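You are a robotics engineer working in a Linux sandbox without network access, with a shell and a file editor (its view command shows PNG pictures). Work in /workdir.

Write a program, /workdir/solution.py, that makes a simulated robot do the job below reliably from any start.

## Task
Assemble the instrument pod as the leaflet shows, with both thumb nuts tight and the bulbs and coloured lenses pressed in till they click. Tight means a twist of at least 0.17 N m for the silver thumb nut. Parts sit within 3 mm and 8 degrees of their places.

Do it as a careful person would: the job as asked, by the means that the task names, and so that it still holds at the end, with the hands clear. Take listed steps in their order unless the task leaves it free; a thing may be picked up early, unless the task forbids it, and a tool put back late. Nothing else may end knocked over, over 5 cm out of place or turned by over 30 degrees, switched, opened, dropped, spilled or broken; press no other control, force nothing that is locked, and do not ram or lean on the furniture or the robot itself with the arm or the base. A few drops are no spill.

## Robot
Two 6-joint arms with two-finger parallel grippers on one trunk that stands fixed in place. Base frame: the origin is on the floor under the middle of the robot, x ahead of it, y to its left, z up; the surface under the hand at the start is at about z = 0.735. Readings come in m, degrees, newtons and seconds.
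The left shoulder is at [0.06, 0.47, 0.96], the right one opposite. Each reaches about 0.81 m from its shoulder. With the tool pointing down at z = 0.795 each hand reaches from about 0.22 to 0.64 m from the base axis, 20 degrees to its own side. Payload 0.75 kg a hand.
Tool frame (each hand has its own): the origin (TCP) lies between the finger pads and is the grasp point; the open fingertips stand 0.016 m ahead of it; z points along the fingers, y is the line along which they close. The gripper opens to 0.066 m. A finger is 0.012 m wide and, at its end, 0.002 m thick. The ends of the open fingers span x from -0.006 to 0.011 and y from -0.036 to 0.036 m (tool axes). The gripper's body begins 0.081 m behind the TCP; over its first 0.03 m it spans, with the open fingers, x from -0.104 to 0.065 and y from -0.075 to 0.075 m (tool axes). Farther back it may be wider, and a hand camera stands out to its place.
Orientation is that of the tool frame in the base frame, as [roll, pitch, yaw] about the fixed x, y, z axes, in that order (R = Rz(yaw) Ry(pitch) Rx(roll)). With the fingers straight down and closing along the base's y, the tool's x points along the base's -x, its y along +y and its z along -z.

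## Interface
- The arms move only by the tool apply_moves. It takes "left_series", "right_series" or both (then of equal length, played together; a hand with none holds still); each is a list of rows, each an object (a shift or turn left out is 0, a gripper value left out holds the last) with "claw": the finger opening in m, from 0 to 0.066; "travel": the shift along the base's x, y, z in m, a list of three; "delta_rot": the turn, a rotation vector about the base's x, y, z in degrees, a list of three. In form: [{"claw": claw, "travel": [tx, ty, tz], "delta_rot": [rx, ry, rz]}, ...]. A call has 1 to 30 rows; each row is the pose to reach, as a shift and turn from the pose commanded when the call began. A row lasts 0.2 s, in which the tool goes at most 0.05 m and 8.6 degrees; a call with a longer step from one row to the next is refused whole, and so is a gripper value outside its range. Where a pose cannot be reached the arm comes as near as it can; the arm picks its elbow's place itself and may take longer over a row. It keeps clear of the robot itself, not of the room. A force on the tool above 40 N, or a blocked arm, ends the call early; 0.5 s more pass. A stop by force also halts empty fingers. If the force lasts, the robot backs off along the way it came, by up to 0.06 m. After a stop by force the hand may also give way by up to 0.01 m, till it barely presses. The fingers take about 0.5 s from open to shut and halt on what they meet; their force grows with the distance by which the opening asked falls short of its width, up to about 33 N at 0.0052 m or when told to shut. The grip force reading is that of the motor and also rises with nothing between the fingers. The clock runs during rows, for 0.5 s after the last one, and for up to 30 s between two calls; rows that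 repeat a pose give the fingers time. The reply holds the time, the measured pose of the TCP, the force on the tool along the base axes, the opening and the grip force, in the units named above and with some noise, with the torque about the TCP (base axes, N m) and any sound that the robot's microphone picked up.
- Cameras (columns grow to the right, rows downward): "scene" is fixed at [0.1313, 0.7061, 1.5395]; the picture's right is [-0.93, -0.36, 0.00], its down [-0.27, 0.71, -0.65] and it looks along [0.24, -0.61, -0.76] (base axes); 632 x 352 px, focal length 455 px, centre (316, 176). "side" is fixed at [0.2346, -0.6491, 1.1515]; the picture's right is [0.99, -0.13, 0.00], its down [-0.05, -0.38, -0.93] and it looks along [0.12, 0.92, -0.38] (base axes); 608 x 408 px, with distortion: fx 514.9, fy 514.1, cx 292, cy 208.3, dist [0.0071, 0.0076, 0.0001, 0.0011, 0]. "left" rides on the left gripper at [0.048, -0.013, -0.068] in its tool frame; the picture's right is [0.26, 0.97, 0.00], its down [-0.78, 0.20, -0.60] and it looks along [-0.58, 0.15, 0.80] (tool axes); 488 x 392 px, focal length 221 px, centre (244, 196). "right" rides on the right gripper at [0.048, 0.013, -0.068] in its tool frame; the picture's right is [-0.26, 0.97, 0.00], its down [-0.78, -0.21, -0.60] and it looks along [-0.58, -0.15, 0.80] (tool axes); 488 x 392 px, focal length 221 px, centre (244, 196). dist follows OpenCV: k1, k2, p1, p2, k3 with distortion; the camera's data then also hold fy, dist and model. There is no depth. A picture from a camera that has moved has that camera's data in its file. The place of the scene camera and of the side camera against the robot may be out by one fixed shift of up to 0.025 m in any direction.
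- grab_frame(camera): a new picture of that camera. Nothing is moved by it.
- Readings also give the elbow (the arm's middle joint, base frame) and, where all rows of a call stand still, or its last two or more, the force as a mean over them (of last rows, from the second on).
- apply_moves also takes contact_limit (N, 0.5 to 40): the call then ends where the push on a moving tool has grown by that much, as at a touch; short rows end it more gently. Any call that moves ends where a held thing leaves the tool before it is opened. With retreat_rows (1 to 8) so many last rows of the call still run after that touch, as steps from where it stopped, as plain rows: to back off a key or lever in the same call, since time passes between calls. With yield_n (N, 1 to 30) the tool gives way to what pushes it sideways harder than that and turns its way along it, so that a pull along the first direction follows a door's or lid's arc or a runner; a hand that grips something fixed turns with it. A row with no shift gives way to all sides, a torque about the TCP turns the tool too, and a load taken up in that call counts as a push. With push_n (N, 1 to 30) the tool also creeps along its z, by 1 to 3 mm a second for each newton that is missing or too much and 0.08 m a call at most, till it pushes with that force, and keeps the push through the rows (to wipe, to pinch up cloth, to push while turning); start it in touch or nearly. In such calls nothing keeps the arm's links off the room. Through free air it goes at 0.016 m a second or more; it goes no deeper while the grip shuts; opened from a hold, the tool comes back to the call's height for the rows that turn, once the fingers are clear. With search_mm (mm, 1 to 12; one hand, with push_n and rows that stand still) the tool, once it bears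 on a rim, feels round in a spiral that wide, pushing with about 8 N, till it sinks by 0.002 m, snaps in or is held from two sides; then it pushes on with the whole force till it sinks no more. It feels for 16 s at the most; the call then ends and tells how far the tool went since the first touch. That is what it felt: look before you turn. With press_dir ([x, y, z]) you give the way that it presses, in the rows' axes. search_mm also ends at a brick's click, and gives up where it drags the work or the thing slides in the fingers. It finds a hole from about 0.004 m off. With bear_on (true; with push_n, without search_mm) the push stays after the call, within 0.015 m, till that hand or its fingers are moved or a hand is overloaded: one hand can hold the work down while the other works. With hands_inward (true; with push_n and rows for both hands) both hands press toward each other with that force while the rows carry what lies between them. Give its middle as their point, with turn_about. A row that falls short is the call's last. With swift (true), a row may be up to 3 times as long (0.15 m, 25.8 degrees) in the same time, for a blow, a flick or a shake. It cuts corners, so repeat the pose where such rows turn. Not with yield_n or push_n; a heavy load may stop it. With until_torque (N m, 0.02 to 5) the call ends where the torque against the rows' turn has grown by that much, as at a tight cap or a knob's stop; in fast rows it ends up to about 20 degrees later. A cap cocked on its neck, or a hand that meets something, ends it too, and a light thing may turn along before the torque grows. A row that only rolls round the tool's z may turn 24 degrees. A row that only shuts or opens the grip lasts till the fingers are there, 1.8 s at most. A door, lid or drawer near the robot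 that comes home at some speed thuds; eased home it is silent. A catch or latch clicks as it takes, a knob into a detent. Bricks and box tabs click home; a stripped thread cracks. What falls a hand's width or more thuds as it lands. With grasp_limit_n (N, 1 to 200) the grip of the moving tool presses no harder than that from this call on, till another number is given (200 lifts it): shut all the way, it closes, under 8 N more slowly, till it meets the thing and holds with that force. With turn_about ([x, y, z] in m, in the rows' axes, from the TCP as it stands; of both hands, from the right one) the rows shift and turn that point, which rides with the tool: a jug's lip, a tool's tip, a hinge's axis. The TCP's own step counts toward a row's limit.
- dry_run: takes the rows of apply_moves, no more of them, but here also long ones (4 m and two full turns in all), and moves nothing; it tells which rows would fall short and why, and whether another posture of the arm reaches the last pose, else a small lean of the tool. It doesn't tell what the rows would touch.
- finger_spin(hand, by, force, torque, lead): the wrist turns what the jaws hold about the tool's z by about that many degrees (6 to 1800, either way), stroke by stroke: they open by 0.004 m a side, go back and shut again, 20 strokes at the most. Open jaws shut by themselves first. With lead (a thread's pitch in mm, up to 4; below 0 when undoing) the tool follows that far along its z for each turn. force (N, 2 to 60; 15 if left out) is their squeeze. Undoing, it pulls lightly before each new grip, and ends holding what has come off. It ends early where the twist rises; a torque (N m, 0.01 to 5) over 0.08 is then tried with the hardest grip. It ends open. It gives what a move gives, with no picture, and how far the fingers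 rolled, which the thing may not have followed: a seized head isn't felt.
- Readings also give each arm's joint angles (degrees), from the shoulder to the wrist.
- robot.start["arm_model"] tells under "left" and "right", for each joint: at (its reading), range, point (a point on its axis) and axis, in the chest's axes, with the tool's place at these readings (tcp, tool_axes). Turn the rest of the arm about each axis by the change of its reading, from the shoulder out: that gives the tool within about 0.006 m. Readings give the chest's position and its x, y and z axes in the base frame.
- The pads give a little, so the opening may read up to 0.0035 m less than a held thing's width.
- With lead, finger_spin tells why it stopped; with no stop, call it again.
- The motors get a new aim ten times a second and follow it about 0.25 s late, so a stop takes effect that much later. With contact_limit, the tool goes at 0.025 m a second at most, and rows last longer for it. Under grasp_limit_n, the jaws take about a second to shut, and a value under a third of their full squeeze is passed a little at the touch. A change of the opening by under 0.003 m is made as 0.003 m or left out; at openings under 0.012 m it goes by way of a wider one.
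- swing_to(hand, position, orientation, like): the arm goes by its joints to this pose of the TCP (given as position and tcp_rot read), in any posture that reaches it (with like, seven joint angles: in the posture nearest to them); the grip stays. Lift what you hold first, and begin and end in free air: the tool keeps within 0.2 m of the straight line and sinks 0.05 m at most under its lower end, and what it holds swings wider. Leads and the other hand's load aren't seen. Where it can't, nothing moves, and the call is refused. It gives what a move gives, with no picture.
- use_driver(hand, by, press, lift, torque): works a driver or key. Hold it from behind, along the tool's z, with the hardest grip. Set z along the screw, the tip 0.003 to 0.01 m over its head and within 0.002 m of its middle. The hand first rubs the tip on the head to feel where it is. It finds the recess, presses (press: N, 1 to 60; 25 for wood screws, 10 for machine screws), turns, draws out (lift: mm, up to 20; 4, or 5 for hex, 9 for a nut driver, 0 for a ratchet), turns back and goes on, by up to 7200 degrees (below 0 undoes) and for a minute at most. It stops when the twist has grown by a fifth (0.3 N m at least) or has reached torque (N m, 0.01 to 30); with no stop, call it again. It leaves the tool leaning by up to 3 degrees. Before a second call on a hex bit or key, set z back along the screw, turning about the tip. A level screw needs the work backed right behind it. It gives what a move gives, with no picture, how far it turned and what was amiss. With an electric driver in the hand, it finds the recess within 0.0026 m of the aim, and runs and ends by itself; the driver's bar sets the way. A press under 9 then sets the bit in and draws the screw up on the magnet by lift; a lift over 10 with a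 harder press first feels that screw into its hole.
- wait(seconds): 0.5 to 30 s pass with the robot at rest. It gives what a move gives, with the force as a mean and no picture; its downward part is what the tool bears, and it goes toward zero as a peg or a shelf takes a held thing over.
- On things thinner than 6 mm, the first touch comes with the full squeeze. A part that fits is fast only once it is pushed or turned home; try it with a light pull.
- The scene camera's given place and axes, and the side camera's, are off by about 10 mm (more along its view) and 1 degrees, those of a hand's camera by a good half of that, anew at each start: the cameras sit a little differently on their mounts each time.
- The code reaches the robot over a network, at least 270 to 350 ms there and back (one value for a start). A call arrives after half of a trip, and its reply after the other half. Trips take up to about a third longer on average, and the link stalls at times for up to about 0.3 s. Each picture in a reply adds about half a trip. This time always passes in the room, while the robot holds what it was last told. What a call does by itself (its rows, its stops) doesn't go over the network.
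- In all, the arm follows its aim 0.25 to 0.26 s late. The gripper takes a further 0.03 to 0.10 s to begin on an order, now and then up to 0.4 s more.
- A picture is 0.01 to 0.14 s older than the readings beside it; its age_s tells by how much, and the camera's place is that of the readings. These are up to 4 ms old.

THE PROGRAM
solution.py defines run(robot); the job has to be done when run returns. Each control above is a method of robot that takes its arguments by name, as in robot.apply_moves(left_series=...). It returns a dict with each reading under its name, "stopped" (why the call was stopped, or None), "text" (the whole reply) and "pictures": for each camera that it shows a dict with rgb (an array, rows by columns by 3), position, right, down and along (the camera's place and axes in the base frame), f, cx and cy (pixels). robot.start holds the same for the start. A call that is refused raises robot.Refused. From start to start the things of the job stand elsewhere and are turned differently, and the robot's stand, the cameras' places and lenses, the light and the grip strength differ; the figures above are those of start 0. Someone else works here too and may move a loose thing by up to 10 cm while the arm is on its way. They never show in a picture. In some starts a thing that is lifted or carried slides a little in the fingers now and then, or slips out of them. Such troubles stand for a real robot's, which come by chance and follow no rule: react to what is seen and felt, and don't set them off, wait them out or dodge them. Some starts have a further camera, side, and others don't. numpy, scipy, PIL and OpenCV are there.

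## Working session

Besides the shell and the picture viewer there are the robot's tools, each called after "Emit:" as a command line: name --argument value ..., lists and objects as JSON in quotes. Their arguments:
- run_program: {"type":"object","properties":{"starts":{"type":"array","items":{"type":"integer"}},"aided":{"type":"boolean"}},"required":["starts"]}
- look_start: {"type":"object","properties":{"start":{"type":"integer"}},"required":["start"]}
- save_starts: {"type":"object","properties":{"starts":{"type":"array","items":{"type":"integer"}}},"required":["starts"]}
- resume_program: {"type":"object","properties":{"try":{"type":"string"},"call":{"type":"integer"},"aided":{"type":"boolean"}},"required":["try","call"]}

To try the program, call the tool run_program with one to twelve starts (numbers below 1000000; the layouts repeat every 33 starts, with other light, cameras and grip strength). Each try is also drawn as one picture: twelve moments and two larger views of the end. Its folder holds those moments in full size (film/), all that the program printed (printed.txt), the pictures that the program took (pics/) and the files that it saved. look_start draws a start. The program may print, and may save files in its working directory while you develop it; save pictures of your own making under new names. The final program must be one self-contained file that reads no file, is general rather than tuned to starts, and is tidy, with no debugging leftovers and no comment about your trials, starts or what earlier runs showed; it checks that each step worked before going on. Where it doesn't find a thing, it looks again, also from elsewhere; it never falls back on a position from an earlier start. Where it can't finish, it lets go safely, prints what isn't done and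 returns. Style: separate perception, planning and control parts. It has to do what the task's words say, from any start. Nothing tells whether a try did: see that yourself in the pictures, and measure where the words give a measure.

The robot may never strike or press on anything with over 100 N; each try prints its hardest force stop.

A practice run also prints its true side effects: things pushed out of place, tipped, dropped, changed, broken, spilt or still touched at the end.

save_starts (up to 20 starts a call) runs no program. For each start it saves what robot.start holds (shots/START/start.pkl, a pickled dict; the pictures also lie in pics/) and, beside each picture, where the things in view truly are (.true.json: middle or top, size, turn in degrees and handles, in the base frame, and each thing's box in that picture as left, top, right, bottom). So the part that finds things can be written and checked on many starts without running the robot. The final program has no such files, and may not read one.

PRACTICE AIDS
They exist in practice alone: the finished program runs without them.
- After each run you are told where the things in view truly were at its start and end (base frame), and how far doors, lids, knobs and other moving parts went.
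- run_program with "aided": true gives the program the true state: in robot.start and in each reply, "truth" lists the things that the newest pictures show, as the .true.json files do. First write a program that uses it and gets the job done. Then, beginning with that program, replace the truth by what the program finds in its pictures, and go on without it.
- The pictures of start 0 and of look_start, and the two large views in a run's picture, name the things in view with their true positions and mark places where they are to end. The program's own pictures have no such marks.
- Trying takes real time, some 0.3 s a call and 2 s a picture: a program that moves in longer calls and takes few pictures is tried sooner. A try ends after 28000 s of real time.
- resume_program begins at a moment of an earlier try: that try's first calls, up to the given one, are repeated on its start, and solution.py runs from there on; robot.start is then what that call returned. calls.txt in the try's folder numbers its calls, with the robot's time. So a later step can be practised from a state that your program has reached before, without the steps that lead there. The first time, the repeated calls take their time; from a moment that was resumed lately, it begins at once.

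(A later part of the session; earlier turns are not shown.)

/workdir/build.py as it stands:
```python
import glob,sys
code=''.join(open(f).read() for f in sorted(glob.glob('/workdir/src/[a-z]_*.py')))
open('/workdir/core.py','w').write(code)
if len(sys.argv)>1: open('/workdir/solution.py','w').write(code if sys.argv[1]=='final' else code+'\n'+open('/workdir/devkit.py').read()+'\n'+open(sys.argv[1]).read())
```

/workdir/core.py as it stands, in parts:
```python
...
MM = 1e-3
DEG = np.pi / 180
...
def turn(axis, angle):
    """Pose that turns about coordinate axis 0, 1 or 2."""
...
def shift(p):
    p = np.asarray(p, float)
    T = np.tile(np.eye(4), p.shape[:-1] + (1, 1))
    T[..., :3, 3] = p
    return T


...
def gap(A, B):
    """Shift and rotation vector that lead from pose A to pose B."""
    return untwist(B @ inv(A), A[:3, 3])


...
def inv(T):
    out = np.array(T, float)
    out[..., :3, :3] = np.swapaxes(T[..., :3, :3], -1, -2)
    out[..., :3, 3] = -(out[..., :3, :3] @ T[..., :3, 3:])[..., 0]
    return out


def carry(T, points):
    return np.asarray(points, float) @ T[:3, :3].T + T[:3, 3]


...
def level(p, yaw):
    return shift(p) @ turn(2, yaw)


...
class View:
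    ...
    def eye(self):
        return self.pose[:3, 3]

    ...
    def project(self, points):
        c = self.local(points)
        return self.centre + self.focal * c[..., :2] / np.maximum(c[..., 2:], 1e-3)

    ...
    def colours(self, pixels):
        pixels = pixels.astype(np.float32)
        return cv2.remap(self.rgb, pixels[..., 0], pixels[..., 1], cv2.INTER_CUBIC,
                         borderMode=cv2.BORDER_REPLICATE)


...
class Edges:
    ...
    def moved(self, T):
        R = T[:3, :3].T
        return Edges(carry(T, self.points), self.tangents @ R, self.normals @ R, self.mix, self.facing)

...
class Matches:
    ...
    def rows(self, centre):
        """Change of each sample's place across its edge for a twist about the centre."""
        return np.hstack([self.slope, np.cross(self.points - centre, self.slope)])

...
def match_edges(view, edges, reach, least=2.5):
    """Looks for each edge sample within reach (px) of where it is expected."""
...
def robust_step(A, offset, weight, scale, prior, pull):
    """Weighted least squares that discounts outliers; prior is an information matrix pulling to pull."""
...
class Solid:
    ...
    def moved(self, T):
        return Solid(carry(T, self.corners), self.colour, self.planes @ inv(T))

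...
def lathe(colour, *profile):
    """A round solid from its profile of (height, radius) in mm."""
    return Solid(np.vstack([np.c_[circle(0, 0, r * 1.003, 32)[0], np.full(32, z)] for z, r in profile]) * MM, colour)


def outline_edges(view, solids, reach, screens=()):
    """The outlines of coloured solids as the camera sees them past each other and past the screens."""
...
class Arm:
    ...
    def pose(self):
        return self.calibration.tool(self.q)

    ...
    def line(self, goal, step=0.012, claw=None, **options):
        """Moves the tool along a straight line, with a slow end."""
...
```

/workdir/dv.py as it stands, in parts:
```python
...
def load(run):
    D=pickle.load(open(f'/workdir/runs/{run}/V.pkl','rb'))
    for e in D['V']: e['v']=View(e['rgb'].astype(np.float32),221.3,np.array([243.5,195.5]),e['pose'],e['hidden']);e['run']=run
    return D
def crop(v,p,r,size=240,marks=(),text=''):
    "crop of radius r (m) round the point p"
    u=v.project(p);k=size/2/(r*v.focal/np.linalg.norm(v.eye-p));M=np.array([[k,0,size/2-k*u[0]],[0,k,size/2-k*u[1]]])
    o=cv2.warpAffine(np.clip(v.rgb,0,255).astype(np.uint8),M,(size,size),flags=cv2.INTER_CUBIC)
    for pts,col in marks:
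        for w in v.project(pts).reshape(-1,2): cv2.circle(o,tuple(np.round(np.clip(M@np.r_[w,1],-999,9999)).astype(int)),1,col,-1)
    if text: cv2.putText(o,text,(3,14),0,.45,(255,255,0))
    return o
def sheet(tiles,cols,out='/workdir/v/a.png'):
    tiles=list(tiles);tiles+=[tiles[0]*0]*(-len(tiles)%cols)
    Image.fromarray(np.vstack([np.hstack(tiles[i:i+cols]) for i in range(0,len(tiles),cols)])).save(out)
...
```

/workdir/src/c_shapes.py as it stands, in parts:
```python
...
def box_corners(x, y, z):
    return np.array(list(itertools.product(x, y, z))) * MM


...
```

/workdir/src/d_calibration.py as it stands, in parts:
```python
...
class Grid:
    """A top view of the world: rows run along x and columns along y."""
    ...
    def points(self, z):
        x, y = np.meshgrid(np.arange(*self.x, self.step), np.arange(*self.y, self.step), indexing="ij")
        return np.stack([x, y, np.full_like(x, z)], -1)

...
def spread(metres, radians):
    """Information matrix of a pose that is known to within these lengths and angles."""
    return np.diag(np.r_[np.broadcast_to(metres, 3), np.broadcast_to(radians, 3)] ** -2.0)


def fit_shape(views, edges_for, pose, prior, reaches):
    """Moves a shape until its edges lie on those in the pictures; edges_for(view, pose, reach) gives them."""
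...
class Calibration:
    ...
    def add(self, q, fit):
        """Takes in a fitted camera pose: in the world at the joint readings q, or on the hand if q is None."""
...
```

View /workdir/start0/pics/000_scene.png

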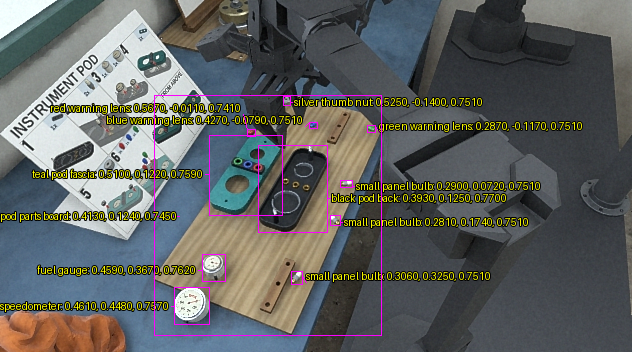

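View /workdir/start0/pics/000_side.png

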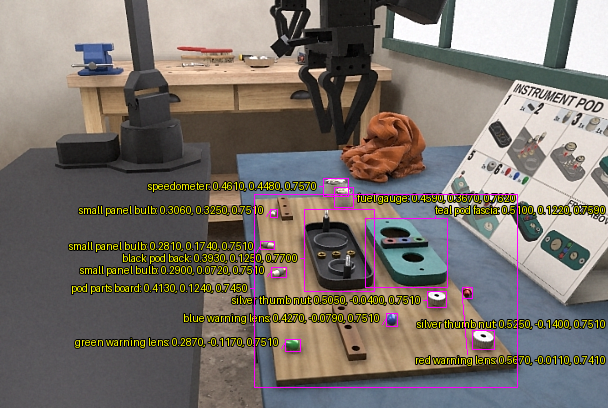

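```bash
cd /workdir; python3 - <<'E'
from dv import *
R=pickle.load(open('RUNS.pkl','rb'))
for n,p,y,t in R[0]['things']: print(n,p*1000,round(y/DEG),{k:v for k,v in t.items() if k not in('name','centre','box')})
print([(len(D['V'])) for D in R])
T=[]
for D in R[:4]:
    seen=set()
    for e in D['V']:
        k=e['tag'].split()[0]
        if k!='survey' and (k not in seen):
            seen.add(k);T.append(crop(e['v'],e['p'],.045 if k in('speedometer','fuel') else .024,200,text=k))
sheet(T,7)
E
```

```text
black pod back [ 0.  0. 25.] -90 {'size': [0.224, 0.086, 0.05], 'yaw': -90.0, 'tilt': 0, 'foot_top_z': [0.745, 0.795]}
speedometer [-41. 363.   7.] -87 {'size': [0.056, 0.06, 0.035], 'yaw': -87.0, 'tilt': 0, 'foot_top_z': [0.735, 0.77]}
fuel gauge [ -2. 202.  17.] -125 {'size': [0.039, 0.042, 0.035], 'yaw': -125.0, 'tilt': 0, 'foot_top_z': [0.745, 0.78]}
teal pod fascia [136. -53.  14.] -77 {'size': [0.224, 0.086, 0.029], 'yaw': -77.0, 'tilt': 0, 'foot_top_z': [0.745, 0.774]}
small panel bulb [-97. 326.  -4.] 148 {'size': [0.012, 0.012, 0.027], 'yaw': 148.0, 'tilt': 90, 'foot_top_z': [0.735, 0.747]}
small panel bulb [-106.  -30.    6.] 133 {'size': [0.012, 0.012, 0.027], 'yaw': 133.0, 'tilt': 90, 'foot_top_z': [0.745, 0.757]}
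small panel bulb [-84. 140.   6.] 107 {'size': [0.012, 0.012, 0.027], 'yaw': 107.0, 'tilt': 90, 'foot_top_z': [0.745, 0.757]}
silver thumb nut [ -49. -175.    6.] -98 {'size': [0.025, 0.025, 0.013], 'yaw': -98.0, 'tilt': 0, 'foot_top_z': [0.745, 0.758]}
silver thumb nut [ 154. -326.   -4.] 178 {'size': [0.025, 0.025, 0.013], 'yaw': 178.0, 'tilt': 0, 'foot_top_z': [0.735, 0.748]}
green warning lens [-95. -80.   6.] 94 {'size': [0.013, 0.013, 0.018], 'yaw': 94.0, 'tilt': 90, 'foot_top_z': [0.745, 0.758]}
blue warning lens [ -47. -227.    6.] 93 {'size': [0.013, 0.013, 0.018], 'yaw': 93.0, 'tilt': 90, 'foot_top_z': [0.745, 0.758]}
red warning lens [  -3. -149.    6.] 38 {'size': [0.013, 0.013, 0.018], 'yaw': 38.0, 'tilt': 90, 'foot_top_z': [0.745, 0.758]}
pod parts board [20.  0.  0.] -90 {'size': [0.6, 0.29, 0.02], 'yaw': -90.0, 'tilt': 0, 'foot_top_z': [0.735, 0.755]}
yellow patch lead [ 149. -485.   -8.] 0 {'corners': [[0.634, -0.601, 0.741], [0.634, -0.529, 0.741], [0.523, -0.533, 0.737], [0.53, -0.602, 0.737]], 'top_z': 0.741}
orange work shirt [224. 525.  36.] 0 {'corners': [[0.733, 0.402, 0.743], [0.713, 0.501, 0.745], [0.545, 0.563, 0.744], [0.54, 0.341, 0.748]], 'top_z': 0.891, 'own_corners': [[0.599, 0.485, 0.737], [0.533, 0.411, 0.737], [0.655, 0.385, 0.736], [0.563, 0.552, 0.736]], 'lies_open': 0.12, 'neck': [0.64, 0.447, 0.737]}
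pod leaflet [353.  -2. 123.] -85 {'size': [0.42, 0.193, 0.265], 'yaw': -85.0, 'tilt': 0, 'foot_top_z': [0.735, 1.0]}
yellow plug [ 244. -449.   -4.] -90 {'size': [0.012, 0.012, 0.052], 'yaw': -90.0, 'tilt': 90, 'foot_top_z': [0.735, 0.747]}
red plug [ 244. -579.   -4.] -90 {'size': [0.012, 0.012, 0.052], 'yaw': -90.0, 'tilt': 90, 'foot_top_z': [0.735, 0.747]}
[44, 43, 40, 44, 24, 44, 24]
```

View /workdir/v/a.png

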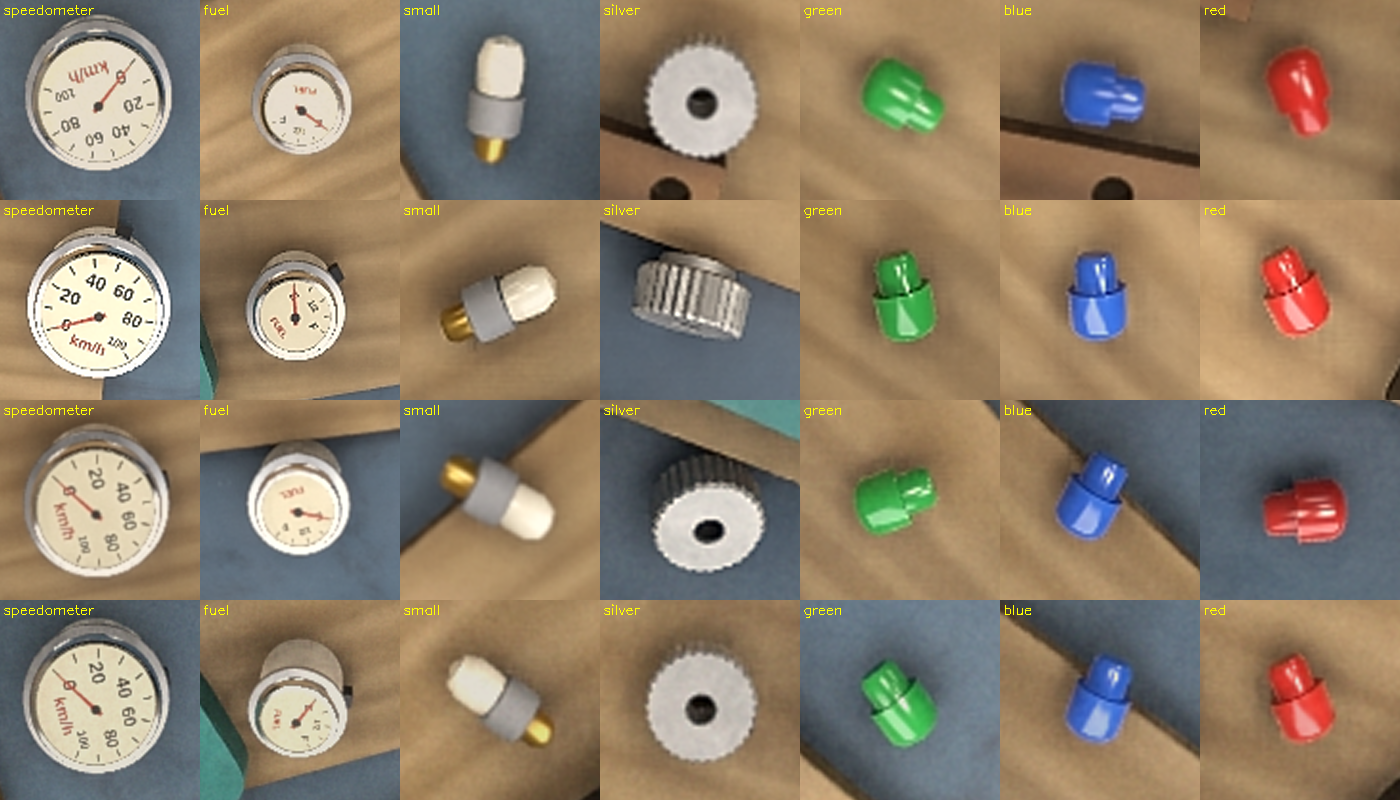

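```bash
cd /workdir; sed -i 's/^RACK_HALF = .*/RACK_HALF = (10.8, 56)/' src/c_shapes.py; python3 build.py; cat > m2.py <<'E'
from dv import *
import sys
R=pickle.load(open('RUNS.pkl','rb'))
BR,GR,WH=(170,125,35),(160,156,152),(225,215,200)
def lens(c): return [lathe(c,(0,3.3),(1.5,4.3),(7,4.3)),lathe(c,(7,6.5),(14.5,6.5),(16.7,5.4),(18,3.5))]
K={'bulb':[lathe(BR,(0,2.3),(2,3.8),(7.5,3.8)),lathe(GR,(7.5,6),(15.5,6)),lathe(WH,(15.5,5.2),(24,5.2),(27,3))],
 'red':lens((205,50,45)),'green':lens((55,145,68)),'blue':lens((60,95,190)),
 'nut':[lathe((130,125,120),(0,9),(3,9)),lathe((200,195,190),(3,12.3),(13,12.3))],
 'speed':[lathe((170,165,158),(0,25.5),(29,25.5)),lathe((210,205,200),(29,28),(33.5,28),(35,26.5))],
 'fuel':[lathe((170,165,158),(0,17),(29,17)),lathe((210,205,200),(29,19.5),(33.5,19.5),(35,18))]}
H=dict(bulb=27,red=18,green=18,blue=18,nut=13,speed=35,fuel=35)
T=[];off={}
for D in R:
    groups={}
    for e in D['V']:
        if e['tag']!='survey': groups.setdefault(tuple(e['p']),[]).append(e)
    for es in groups.values():
        e=es[0];k=[k for k in K if k in e['tag']][0];t=e['t']
        if k not in sys.argv[1:]: continue
        if t['tilt'] not in(0,90): continue
        fits=[]
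        for dy in(0,90,180,270) if t['tilt'] else(0,):
            P=level(e['p'],e['yaw']+dy*DEG)@turn(1,t['tilt']*DEG)@shift([0,0,-H[k]/2*MM])
            f=fit_shape([e['v'] for e in es],lambda v,p,r:outline_edges(v,[s.moved(p) for s in K[k]],r),P,spread([3*MM,3*MM,.5*MM],[DEG*.5,DEG*.5,5*DEG]),(4,3,2,2));fits.append((f.share,dy,f,P))
        sh,dy,f,P=max(fits,key=lambda a:a[0]);c=[0,0,H[k]/2*MM]
        print(k,e['run'][9:],dy,'%.2f'%sh,f.expected,(carry(f.pose,c)-e['p'])/MM,gap(P,f.pose)[3:]/DEG)
        for e in es:
            v=e['v'];E=outline_edges(v,[s.moved(f.pose) for s in K[k]],2);m=match_edges(v,E,2)
            L=carry(inv(f.pose),m.points)/MM;N=E.normals[m.index];d=m.offset/(m.slope*N).sum(1)/MM;nz=N@f.pose[:3,2]
            for l,dd,n in zip(L,d,nz): off.setdefault((k if k not in('red','green','blue') else 'lens',int(round(l[2]/2)*2),int(np.round(n*1.4))),[]).append(dd)
            T.append(crop(v,e['p'],.04 if k in('speed','fuel') else .02,230,marks=[(E.points,(255,0,255))]))
for k in sorted(off):
    if len(off[k])>15: print(k,len(off[k]),np.percentile(off[k],[25,50,75]))
sheet(T[::max(1,len(T)//18)][:18],6)
E
python3 m2.py bulb red green blue
```

```text
bulb 3 0 0.74 135 [ 0.11 -1.23 -0.38] [-0.02 -0.05  0.09]
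bulb 3 0 0.73 128 [ 2.24 -2.1  -0.23] [-0.08 -0.08  0.49]
bulb 3 0 0.76 134 [ 0.79 -1.04 -0.39] [-0.17 -0.03 -0.04]
green 3 180 0.67 96 [-0.43  0.64  0.41] [ 0.04 -0.01 -0.14]
blue 3 180 0.92 97 [-0.93  0.41  0.35] [-0.04  0.    1.33]
red 3 180 0.52 93 [-1.02 -0.07  0.36] [-0.05  0.06  0.54]
bulb 10 0 0.65 136 [ 0.71 -1.26  0.49] [-0.04  0.01  0.5 ]
bulb 10 0 0.75 131 [ 1.18 -1.2   0.01] [-0.1  -0.01  0.67]
bulb 10 0 0.79 136 [ 1.01 -1.2   0.04] [-0.03  0.2   4.05]
green 10 180 0.66 104 [-0.58  0.27 -0.47] [-0.17  0.16 -2.51]
blue 10 180 0.77 102 [ 0.05 -0.8  -0.04] [-0.1   0.08  0.08]
red 10 180 0.65 103 [-0.49 -1.74  0.49] [-0.01  0.01  0.05]
bulb 13 0 0.81 136 [-0.63 -0.11 -0.95] [-0.2   0.45 11.07]
bulb 13 0 0.74 134 [ 0.29 -0.17 -0.95] [-0.26 -0.06  0.47]
bulb 13 90 0.72 135 [ 1.05  0.53 -0.34] [0.33 0.   0.34]
green 13 180 0.61 98 [ 0.56 -1.09 -1.29] [ 0.1   0.18 -2.09]
blue 13 90 0.48 96 [ 1.45  1.24 -0.66] [0.06 0.02 7.48]
red 13 180 0.85 96 [2.55 1.86 0.03] [-0.02 -0.02 -0.47]
bulb 14 0 0.73 136 [ 1.03 -0.17  0.19] [ 0.03 -0.14 -0.16]
bulb 14 0 0.83 137 [-0.83 -0.53 -0.16] [-0.16  0.15  0.39]
bulb 14 0 0.76 133 [ 0.12 -0.87  0.47] [ 0.02 -0.02  0.34]
green 14 270 0.63 101 [ 1.03  0.2  -0.58] [-0.14  0.02 -0.54]
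blue 14 180 0.75 102 [ 0.21  0.19 -0.44] [-0.05  0.15  7.36]
red 14 180 0.63 102 [ 0.22 -0.31 -0.61] [-0.13  0.15  0.06]
bulb 17 0 0.72 136 [ 0.21 -1.01  0.24] [ 0.24  0.02 -0.33]
bulb 17 0 0.63 135 [-1.35 -0.08  0.46] [ 0.04 -0.01  0.51]
bulb 17 0 0.72 134 [ 1.11 -0.75  0.03] [ 0.25 -0.11 -0.03]
bulb 20 0 0.78 134 [0.25 0.56 0.28] [ 0.31 -0.06 -0.47]
bulb 20 0 0.72 134 [0.34 0.66 0.  ] [ 0.11 -0.11  0.38]
bulb 20 0 0.71 131 [ 1.41 -1.27  0.1 ] [-0.07 -0.    0.47]
green 20 180 0.46 102 [-0.16  0.4  -0.65] [-0.02  0.14  0.3 ]
blue 20 180 0.83 99 [ 0.95  0.02 -1.19] [-0.18 -0.   -0.37]
red 20 180 0.75 91 [ 1.71  1.17 -1.25] [ 0.1  -0.11 -0.19]
bulb 26 0 0.61 136 [ 1.1  -0.17 -0.25] [ 0.02 -0.12  0.83]
bulb 26 0 0.66 130 [ 1.06 -0.92  0.03] [-0.19 -0.    0.41]
bulb 26 0 0.60 131 [ 0.58 -0.18  0.95] [ 0.05 -0.01  0.05]
('bulb', 0, -1) 209 [-0.46 -0.2   0.07]
('bulb', 2, -1) 82 [-0.19  0.01  0.14]
('bulb', 2, 0) 60 [-0.38 -0.15  0.12]
('bulb', 4, 0) 105 [-0.2  -0.02  0.17]
('bulb', 6, 0) 55 [-0.62 -0.04  0.19]
('bulb', 8, -1) 309 [-0.14  0.02  0.23]
('bulb', 8, 0) 119 [-0.3  -0.06  0.15]
('bulb', 8, 1) 84 [-0.3  -0.05  0.2 ]
('bulb', 10, 0) 113 [-0.19 -0.03  0.12]
('bulb', 12, 0) 120 [-0.15 -0.    0.15]
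('bulb', 14, 0) 114 [-0.18  0.    0.16]
('bulb', 16, -1) 234 [-1.02 -0.89 -0.73]
('bulb', 16, 0) 123 [-0.92 -0.53 -0.17]
('bulb', 16, 1) 170 [-0.3   0.09  0.33]
('bulb', 18, 0) 131 [-0.38 -0.25 -0.1 ]
('bulb', 20, 0) 112 [-0.26 -0.17 -0.02]
('bulb', 22, 0) 121 [-0.29 -0.18 -0.07]
('bulb', 24, 0) 74 [-0.6  -0.34 -0.24]
('bulb', 24, 1) 88 [-0.55 -0.42 -0.33]
('bulb', 26, 1) 233 [-0.59 -0.29 -0.12]
('bulb', 28, 1) 104 [-0.68 -0.45 -0.22]
('lens', 0, -1) 188 [-0.26 -0.08  0.13]
('lens', 2, -1) 37 [-0.51 -0.25 -0.14]
('lens', 2, 0) 70 [-0.3  -0.11  0.08]
('lens', 4, 0) 78 [-0.21  0.    0.19]
('lens', 6, -1) 76 [-0.8  -0.24  0.11]
('lens', 6, 0) 79 [-0.46 -0.06  0.29]
('lens', 6, 1) 70 [-0.08  0.46  0.93]
('lens', 8, -1) 91 [-0.37 -0.12  0.13]
('lens', 8, 0) 92 [-0.49 -0.31 -0.06]
('lens', 8, 1) 57 [0.04 0.47 1.06]
('lens', 10, 0) 84 [-0.6  -0.37 -0.18]
('lens', 12, 0) 82 [-0.6  -0.42 -0.17]
('lens', 14, 0) 77 [-0.72 -0.46 -0.16]
('lens', 14, 1) 34 [-0.5  -0.16  0.02]
('lens', 16, 1) 177 [-0.49 -0.2   0.09]
('lens', 18, 1) 151 [-0.62 -0.31 -0.07]
```

View /workdir/v/a.png

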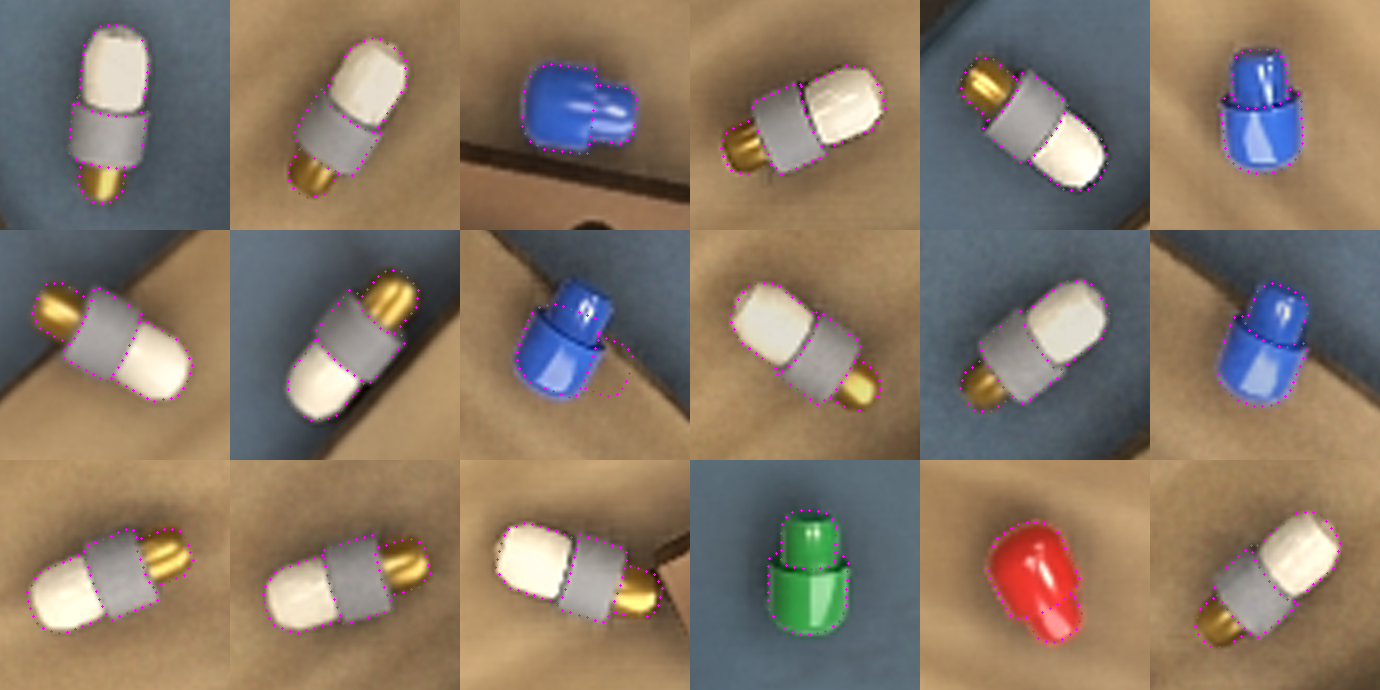

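```bash
cd /workdir; python3 m2.py nut speed fuel
```

```text
speed 3 0 0.63 286 [-2.9   0.05 -1.32] [-0.06 -0.31  2.35]
fuel 3 0 0.72 301 [-0.85  1.22 -1.21] [ 0.63  0.59 -4.25]
nut 3 0 0.50 123 [ 1.3   0.95 -1.96] [-0.07 -0.02 -2.45]
nut 3 0 0.47 124 [-1.27 -0.63 -1.29] [-0.07  0.11  0.35]
speed 10 0 0.68 291 [ 1.1  -0.49 -2.21] [-0.18  0.77 -3.05]
fuel 10 0 0.65 301 [ 1.25 -2.01 -1.48] [ 0.58  0.92 -6.69]
nut 10 0 0.52 124 [ 0.1  -0.91 -1.17] [-0.1   0.19  2.93]
speed 13 0 0.69 291 [-0.66 -1.86 -1.04] [ 0.37  1.25 -3.68]
fuel 13 0 0.61 303 [-2.01 -0.01 -0.45] [ 0.35  0.18 -3.35]
nut 13 0 0.74 118 [ 2.77  2.76 -0.69] [-0.13  0.23 -0.11]
nut 13 0 0.80 124 [ 2.07  0.56 -1.02] [-0.12  0.05  1.76]
speed 14 0 0.63 289 [-1.64 -1.3  -1.43] [ 0.38  0.77 -2.52]
fuel 14 0 0.61 315 [-0.62  0.25 -0.74] [ 0.38  1.05 -2.99]
nut 14 0 0.46 124 [ 0.5  -0.02 -0.68] [-0.06 -0.05  0.42]
nut 14 0 0.76 123 [ 1.09  0.03 -1.18] [-0.05  0.25  1.57]
fuel 17 0 0.70 302 [-2.89  1.31 -0.74] [ 0.01  1.04 -3.29]
speed 20 0 0.55 286 [-0.56 -1.06 -1.45] [ 0.05 -0.29  2.21]
fuel 20 0 0.71 300 [-0.05  2.06 -0.93] [0.79 0.96 0.91]
nut 20 0 0.78 120 [ 2.26  2.19 -1.63] [-0.11  0.26  2.41]
fuel 26 0 0.68 303 [ 1.7   1.41 -1.13] [ 0.78  0.95 -0.53]
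('fuel', 0, -1) 201 [-0.45 -0.32 -0.13]
('fuel', 0, 0) 295 [-0.03  0.26  0.65]
('fuel', 4, 0) 20 [0.7  0.95 1.2 ]
('fuel', 6, 0) 22 [0.83 0.93 1.48]
('fuel', 8, 0) 17 [0.76 1.09 1.6 ]
('fuel', 10, 0) 17 [0.78 1.02 1.2 ]
('fuel', 12, 0) 24 [0.4  0.89 1.23]
('fuel', 14, 0) 16 [-0.37  0.34  0.98]
('fuel', 28, -1) 246 [-0.5  -0.31 -0.13]
('fuel', 28, 0) 259 [-0.17  0.05  0.35]
('fuel', 30, -1) 66 [-0.65 -0.43 -0.12]
('fuel', 30, 0) 96 [-0.15  0.07  0.38]
('fuel', 32, 0) 27 [0.02 0.49 0.74]
('fuel', 34, 0) 282 [-0.32 -0.1   0.22]
('fuel', 34, 1) 469 [-0.92 -0.63 -0.38]
('nut', 2, -1) 56 [-0.73 -0.5  -0.28]
('nut', 2, 0) 90 [-0.56 -0.25  0.06]
('nut', 4, -1) 101 [-0.46 -0.14 -0.02]
('nut', 4, 0) 131 [-0.57 -0.31  0.03]
('nut', 6, 0) 22 [-1.51 -1.13 -1.  ]
('nut', 8, 0) 27 [-1.13 -0.61 -0.21]
('nut', 10, 0) 22 [-0.79 -0.62 -0.44]
('nut', 12, 0) 132 [-0.68 -0.42 -0.25]
('nut', 12, 1) 105 [-0.58 -0.33 -0.15]
('nut', 14, 0) 99 [-0.55 -0.37 -0.13]
('nut', 14, 1) 142 [-0.34 -0.22 -0.09]
('speed', 0, -1) 120 [0.07 0.21 0.42]
('speed', 0, 0) 218 [0.17 0.58 1.17]
('speed', 8, 0) 17 [-0.84 -0.3   0.67]
('speed', 28, -1) 42 [-0.08  0.    0.17]
('speed', 28, 0) 54 [0.15 0.45 0.62]
('speed', 30, -1) 151 [-0.21 -0.03  0.11]
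('speed', 30, 0) 203 [0.01 0.4  0.87]
('speed', 34, 0) 228 [0.1  0.41 0.72]
('speed', 34, 1) 342 [-0.51  0.02  0.27]
('speed', 36, 1) 18 [-1.75 -0.36 -0.05]
```

View /workdir/v/a.png

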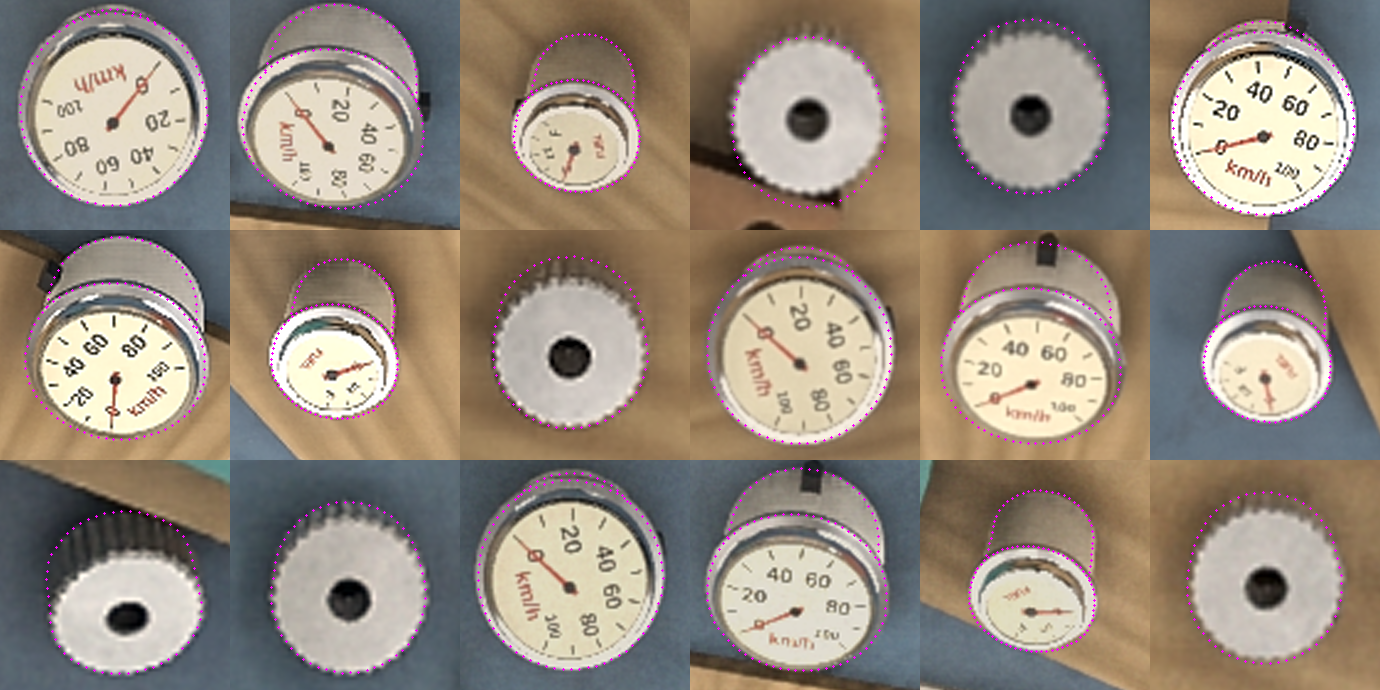

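```bash
cd /workdir; cat > m3.py <<'E'
from dv import *
import sys
R=pickle.load(open('RUNS.pkl','rb'))
# parameters: body radius, bezel radius, bezel low z, bezel shoulder z, top radius, top z
def solids(p): return [lathe((170,165,158),(0,p[0]),(p[2],p[0])),lathe((210,205,200),(p[2],p[1]),(p[3],p[1]),(p[5],p[4]))]
T=[];TT=[]
for k,p in(('speed',np.array([26.5,28.2,29,32.5,26.5,34.6])),('fuel',np.array([17.6,19.6,29,32.5,18,34.6]))):
  G=[]
  for D in R:
    es=[e for e in D['V'] if k in e['tag']]
    if es and es[0]['t']['tilt']==0:
        e=es[0];G.append([es,level([*e['p'][:2],e['t']['foot_top_z'][0]-.745],e['yaw']+90*DEG)])
  for it in range(4):
    S=solids(p);rows=[];b=[]
    for n,g in enumerate(G):
        es,P=g;P0=level([*P[:2,3],es[0]['t']['foot_top_z'][0]-.745],es[0]['yaw']+90*DEG)
        f=fit_shape([e['v'] for e in es],lambda v,q,r:outline_edges(v,[s.moved(q) for s in S],r),P0,spread([3*MM,3*MM,.1*MM],DEG*.05),(4,3,2,2));g[1]=f.pose
        for e in es:
            v=e['v'];E=outline_edges(v,[s.moved(f.pose) for s in S],2);m=match_edges(v,E,2)
            L=carry(inv(f.pose),m.points)/MM;sl=m.slope@f.pose[:3,:3]*MM;r=np.hypot(L[:,0],L[:,1]);dr=(sl[:,:2]*L[:,:2]).sum(1)/r;dz=sl[:,2]
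            A=np.zeros((len(L),6+2*len(G)));A[:,6+2*n:8+2*n]=sl[:,:2]
            body=(L[:,2]<p[2]+.01)&(r<p[0]+.3);top=L[:,2]>p[5]-.3;sh=~top&(L[:,2]>p[3]-.3);lo=~body&(L[:,2]<p[2]+.3)
            A[:,0]=dr*body;A[:,1]=dr*(~body&~top);A[:,2]=dz*lo;A[:,3]=dz*sh;A[:,4]=dr*top;A[:,5]=dz*top
            rows.append(A);b.append(m.offset)
    A=np.vstack(rows);b=np.concatenate(b);x,_=robust_step(A,b,np.ones(len(b)),.5,np.eye(A.shape[1])*3,np.zeros(A.shape[1]));p=p+x[:6];print(k,p,np.median(abs(b)))
  for es,P in G:
    g=Grid((-.032,.032),(-.032,.032),.0003);pts=carry(P,g.points(.033))
    for e in es[:2]:
        o=np.clip(e['v'].colours(e['v'].project(pts)),0,255).astype(np.uint8)[::-1,::-1].copy();cv2.line(o,(107,0),(107,214),(0,0,255));cv2.line(o,(0,107),(214,107),(0,0,255));T.append(o)
    for e in es:
        if (e['v'].eye-P[:3,3])@P[:3,0]>.04: TT.append(crop(e['v'],carry(P,[p[0]*MM,0,.008]),.018,214,marks=[(carry(P,box_corners((p[0],p[0]+5),(-2.5,2.5),(0,10))),(255,0,255))]))
sheet(T[:7]+T[-7:]+TT[:7],7)
E
python3 m3.py
```

```text
speed [26.82 28.64 28.63 30.51 25.91 34.13] 0.5223961502136918
speed [26.99 28.83 28.67 29.58 25.65 34.05] 0.38397282497216223
speed [27.05 28.87 28.64 29.3  25.53 34.  ] 0.34543911493082335
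speed [27.07 28.89 28.62 29.16 25.44 34.02] 0.3307139737534005
fuel [17.77 19.77 28.95 30.34 17.1  33.75] 0.5260710431721864
fuel [17.84 19.83 28.92 29.9  17.02 33.62] 0.322667427848223
fuel [17.86 19.84 28.87 29.76 17.03 33.55] 0.31712649404805937
fuel [17.87 19.85 28.86 29.69 17.04 33.5 ] 0.31846667983162613
```

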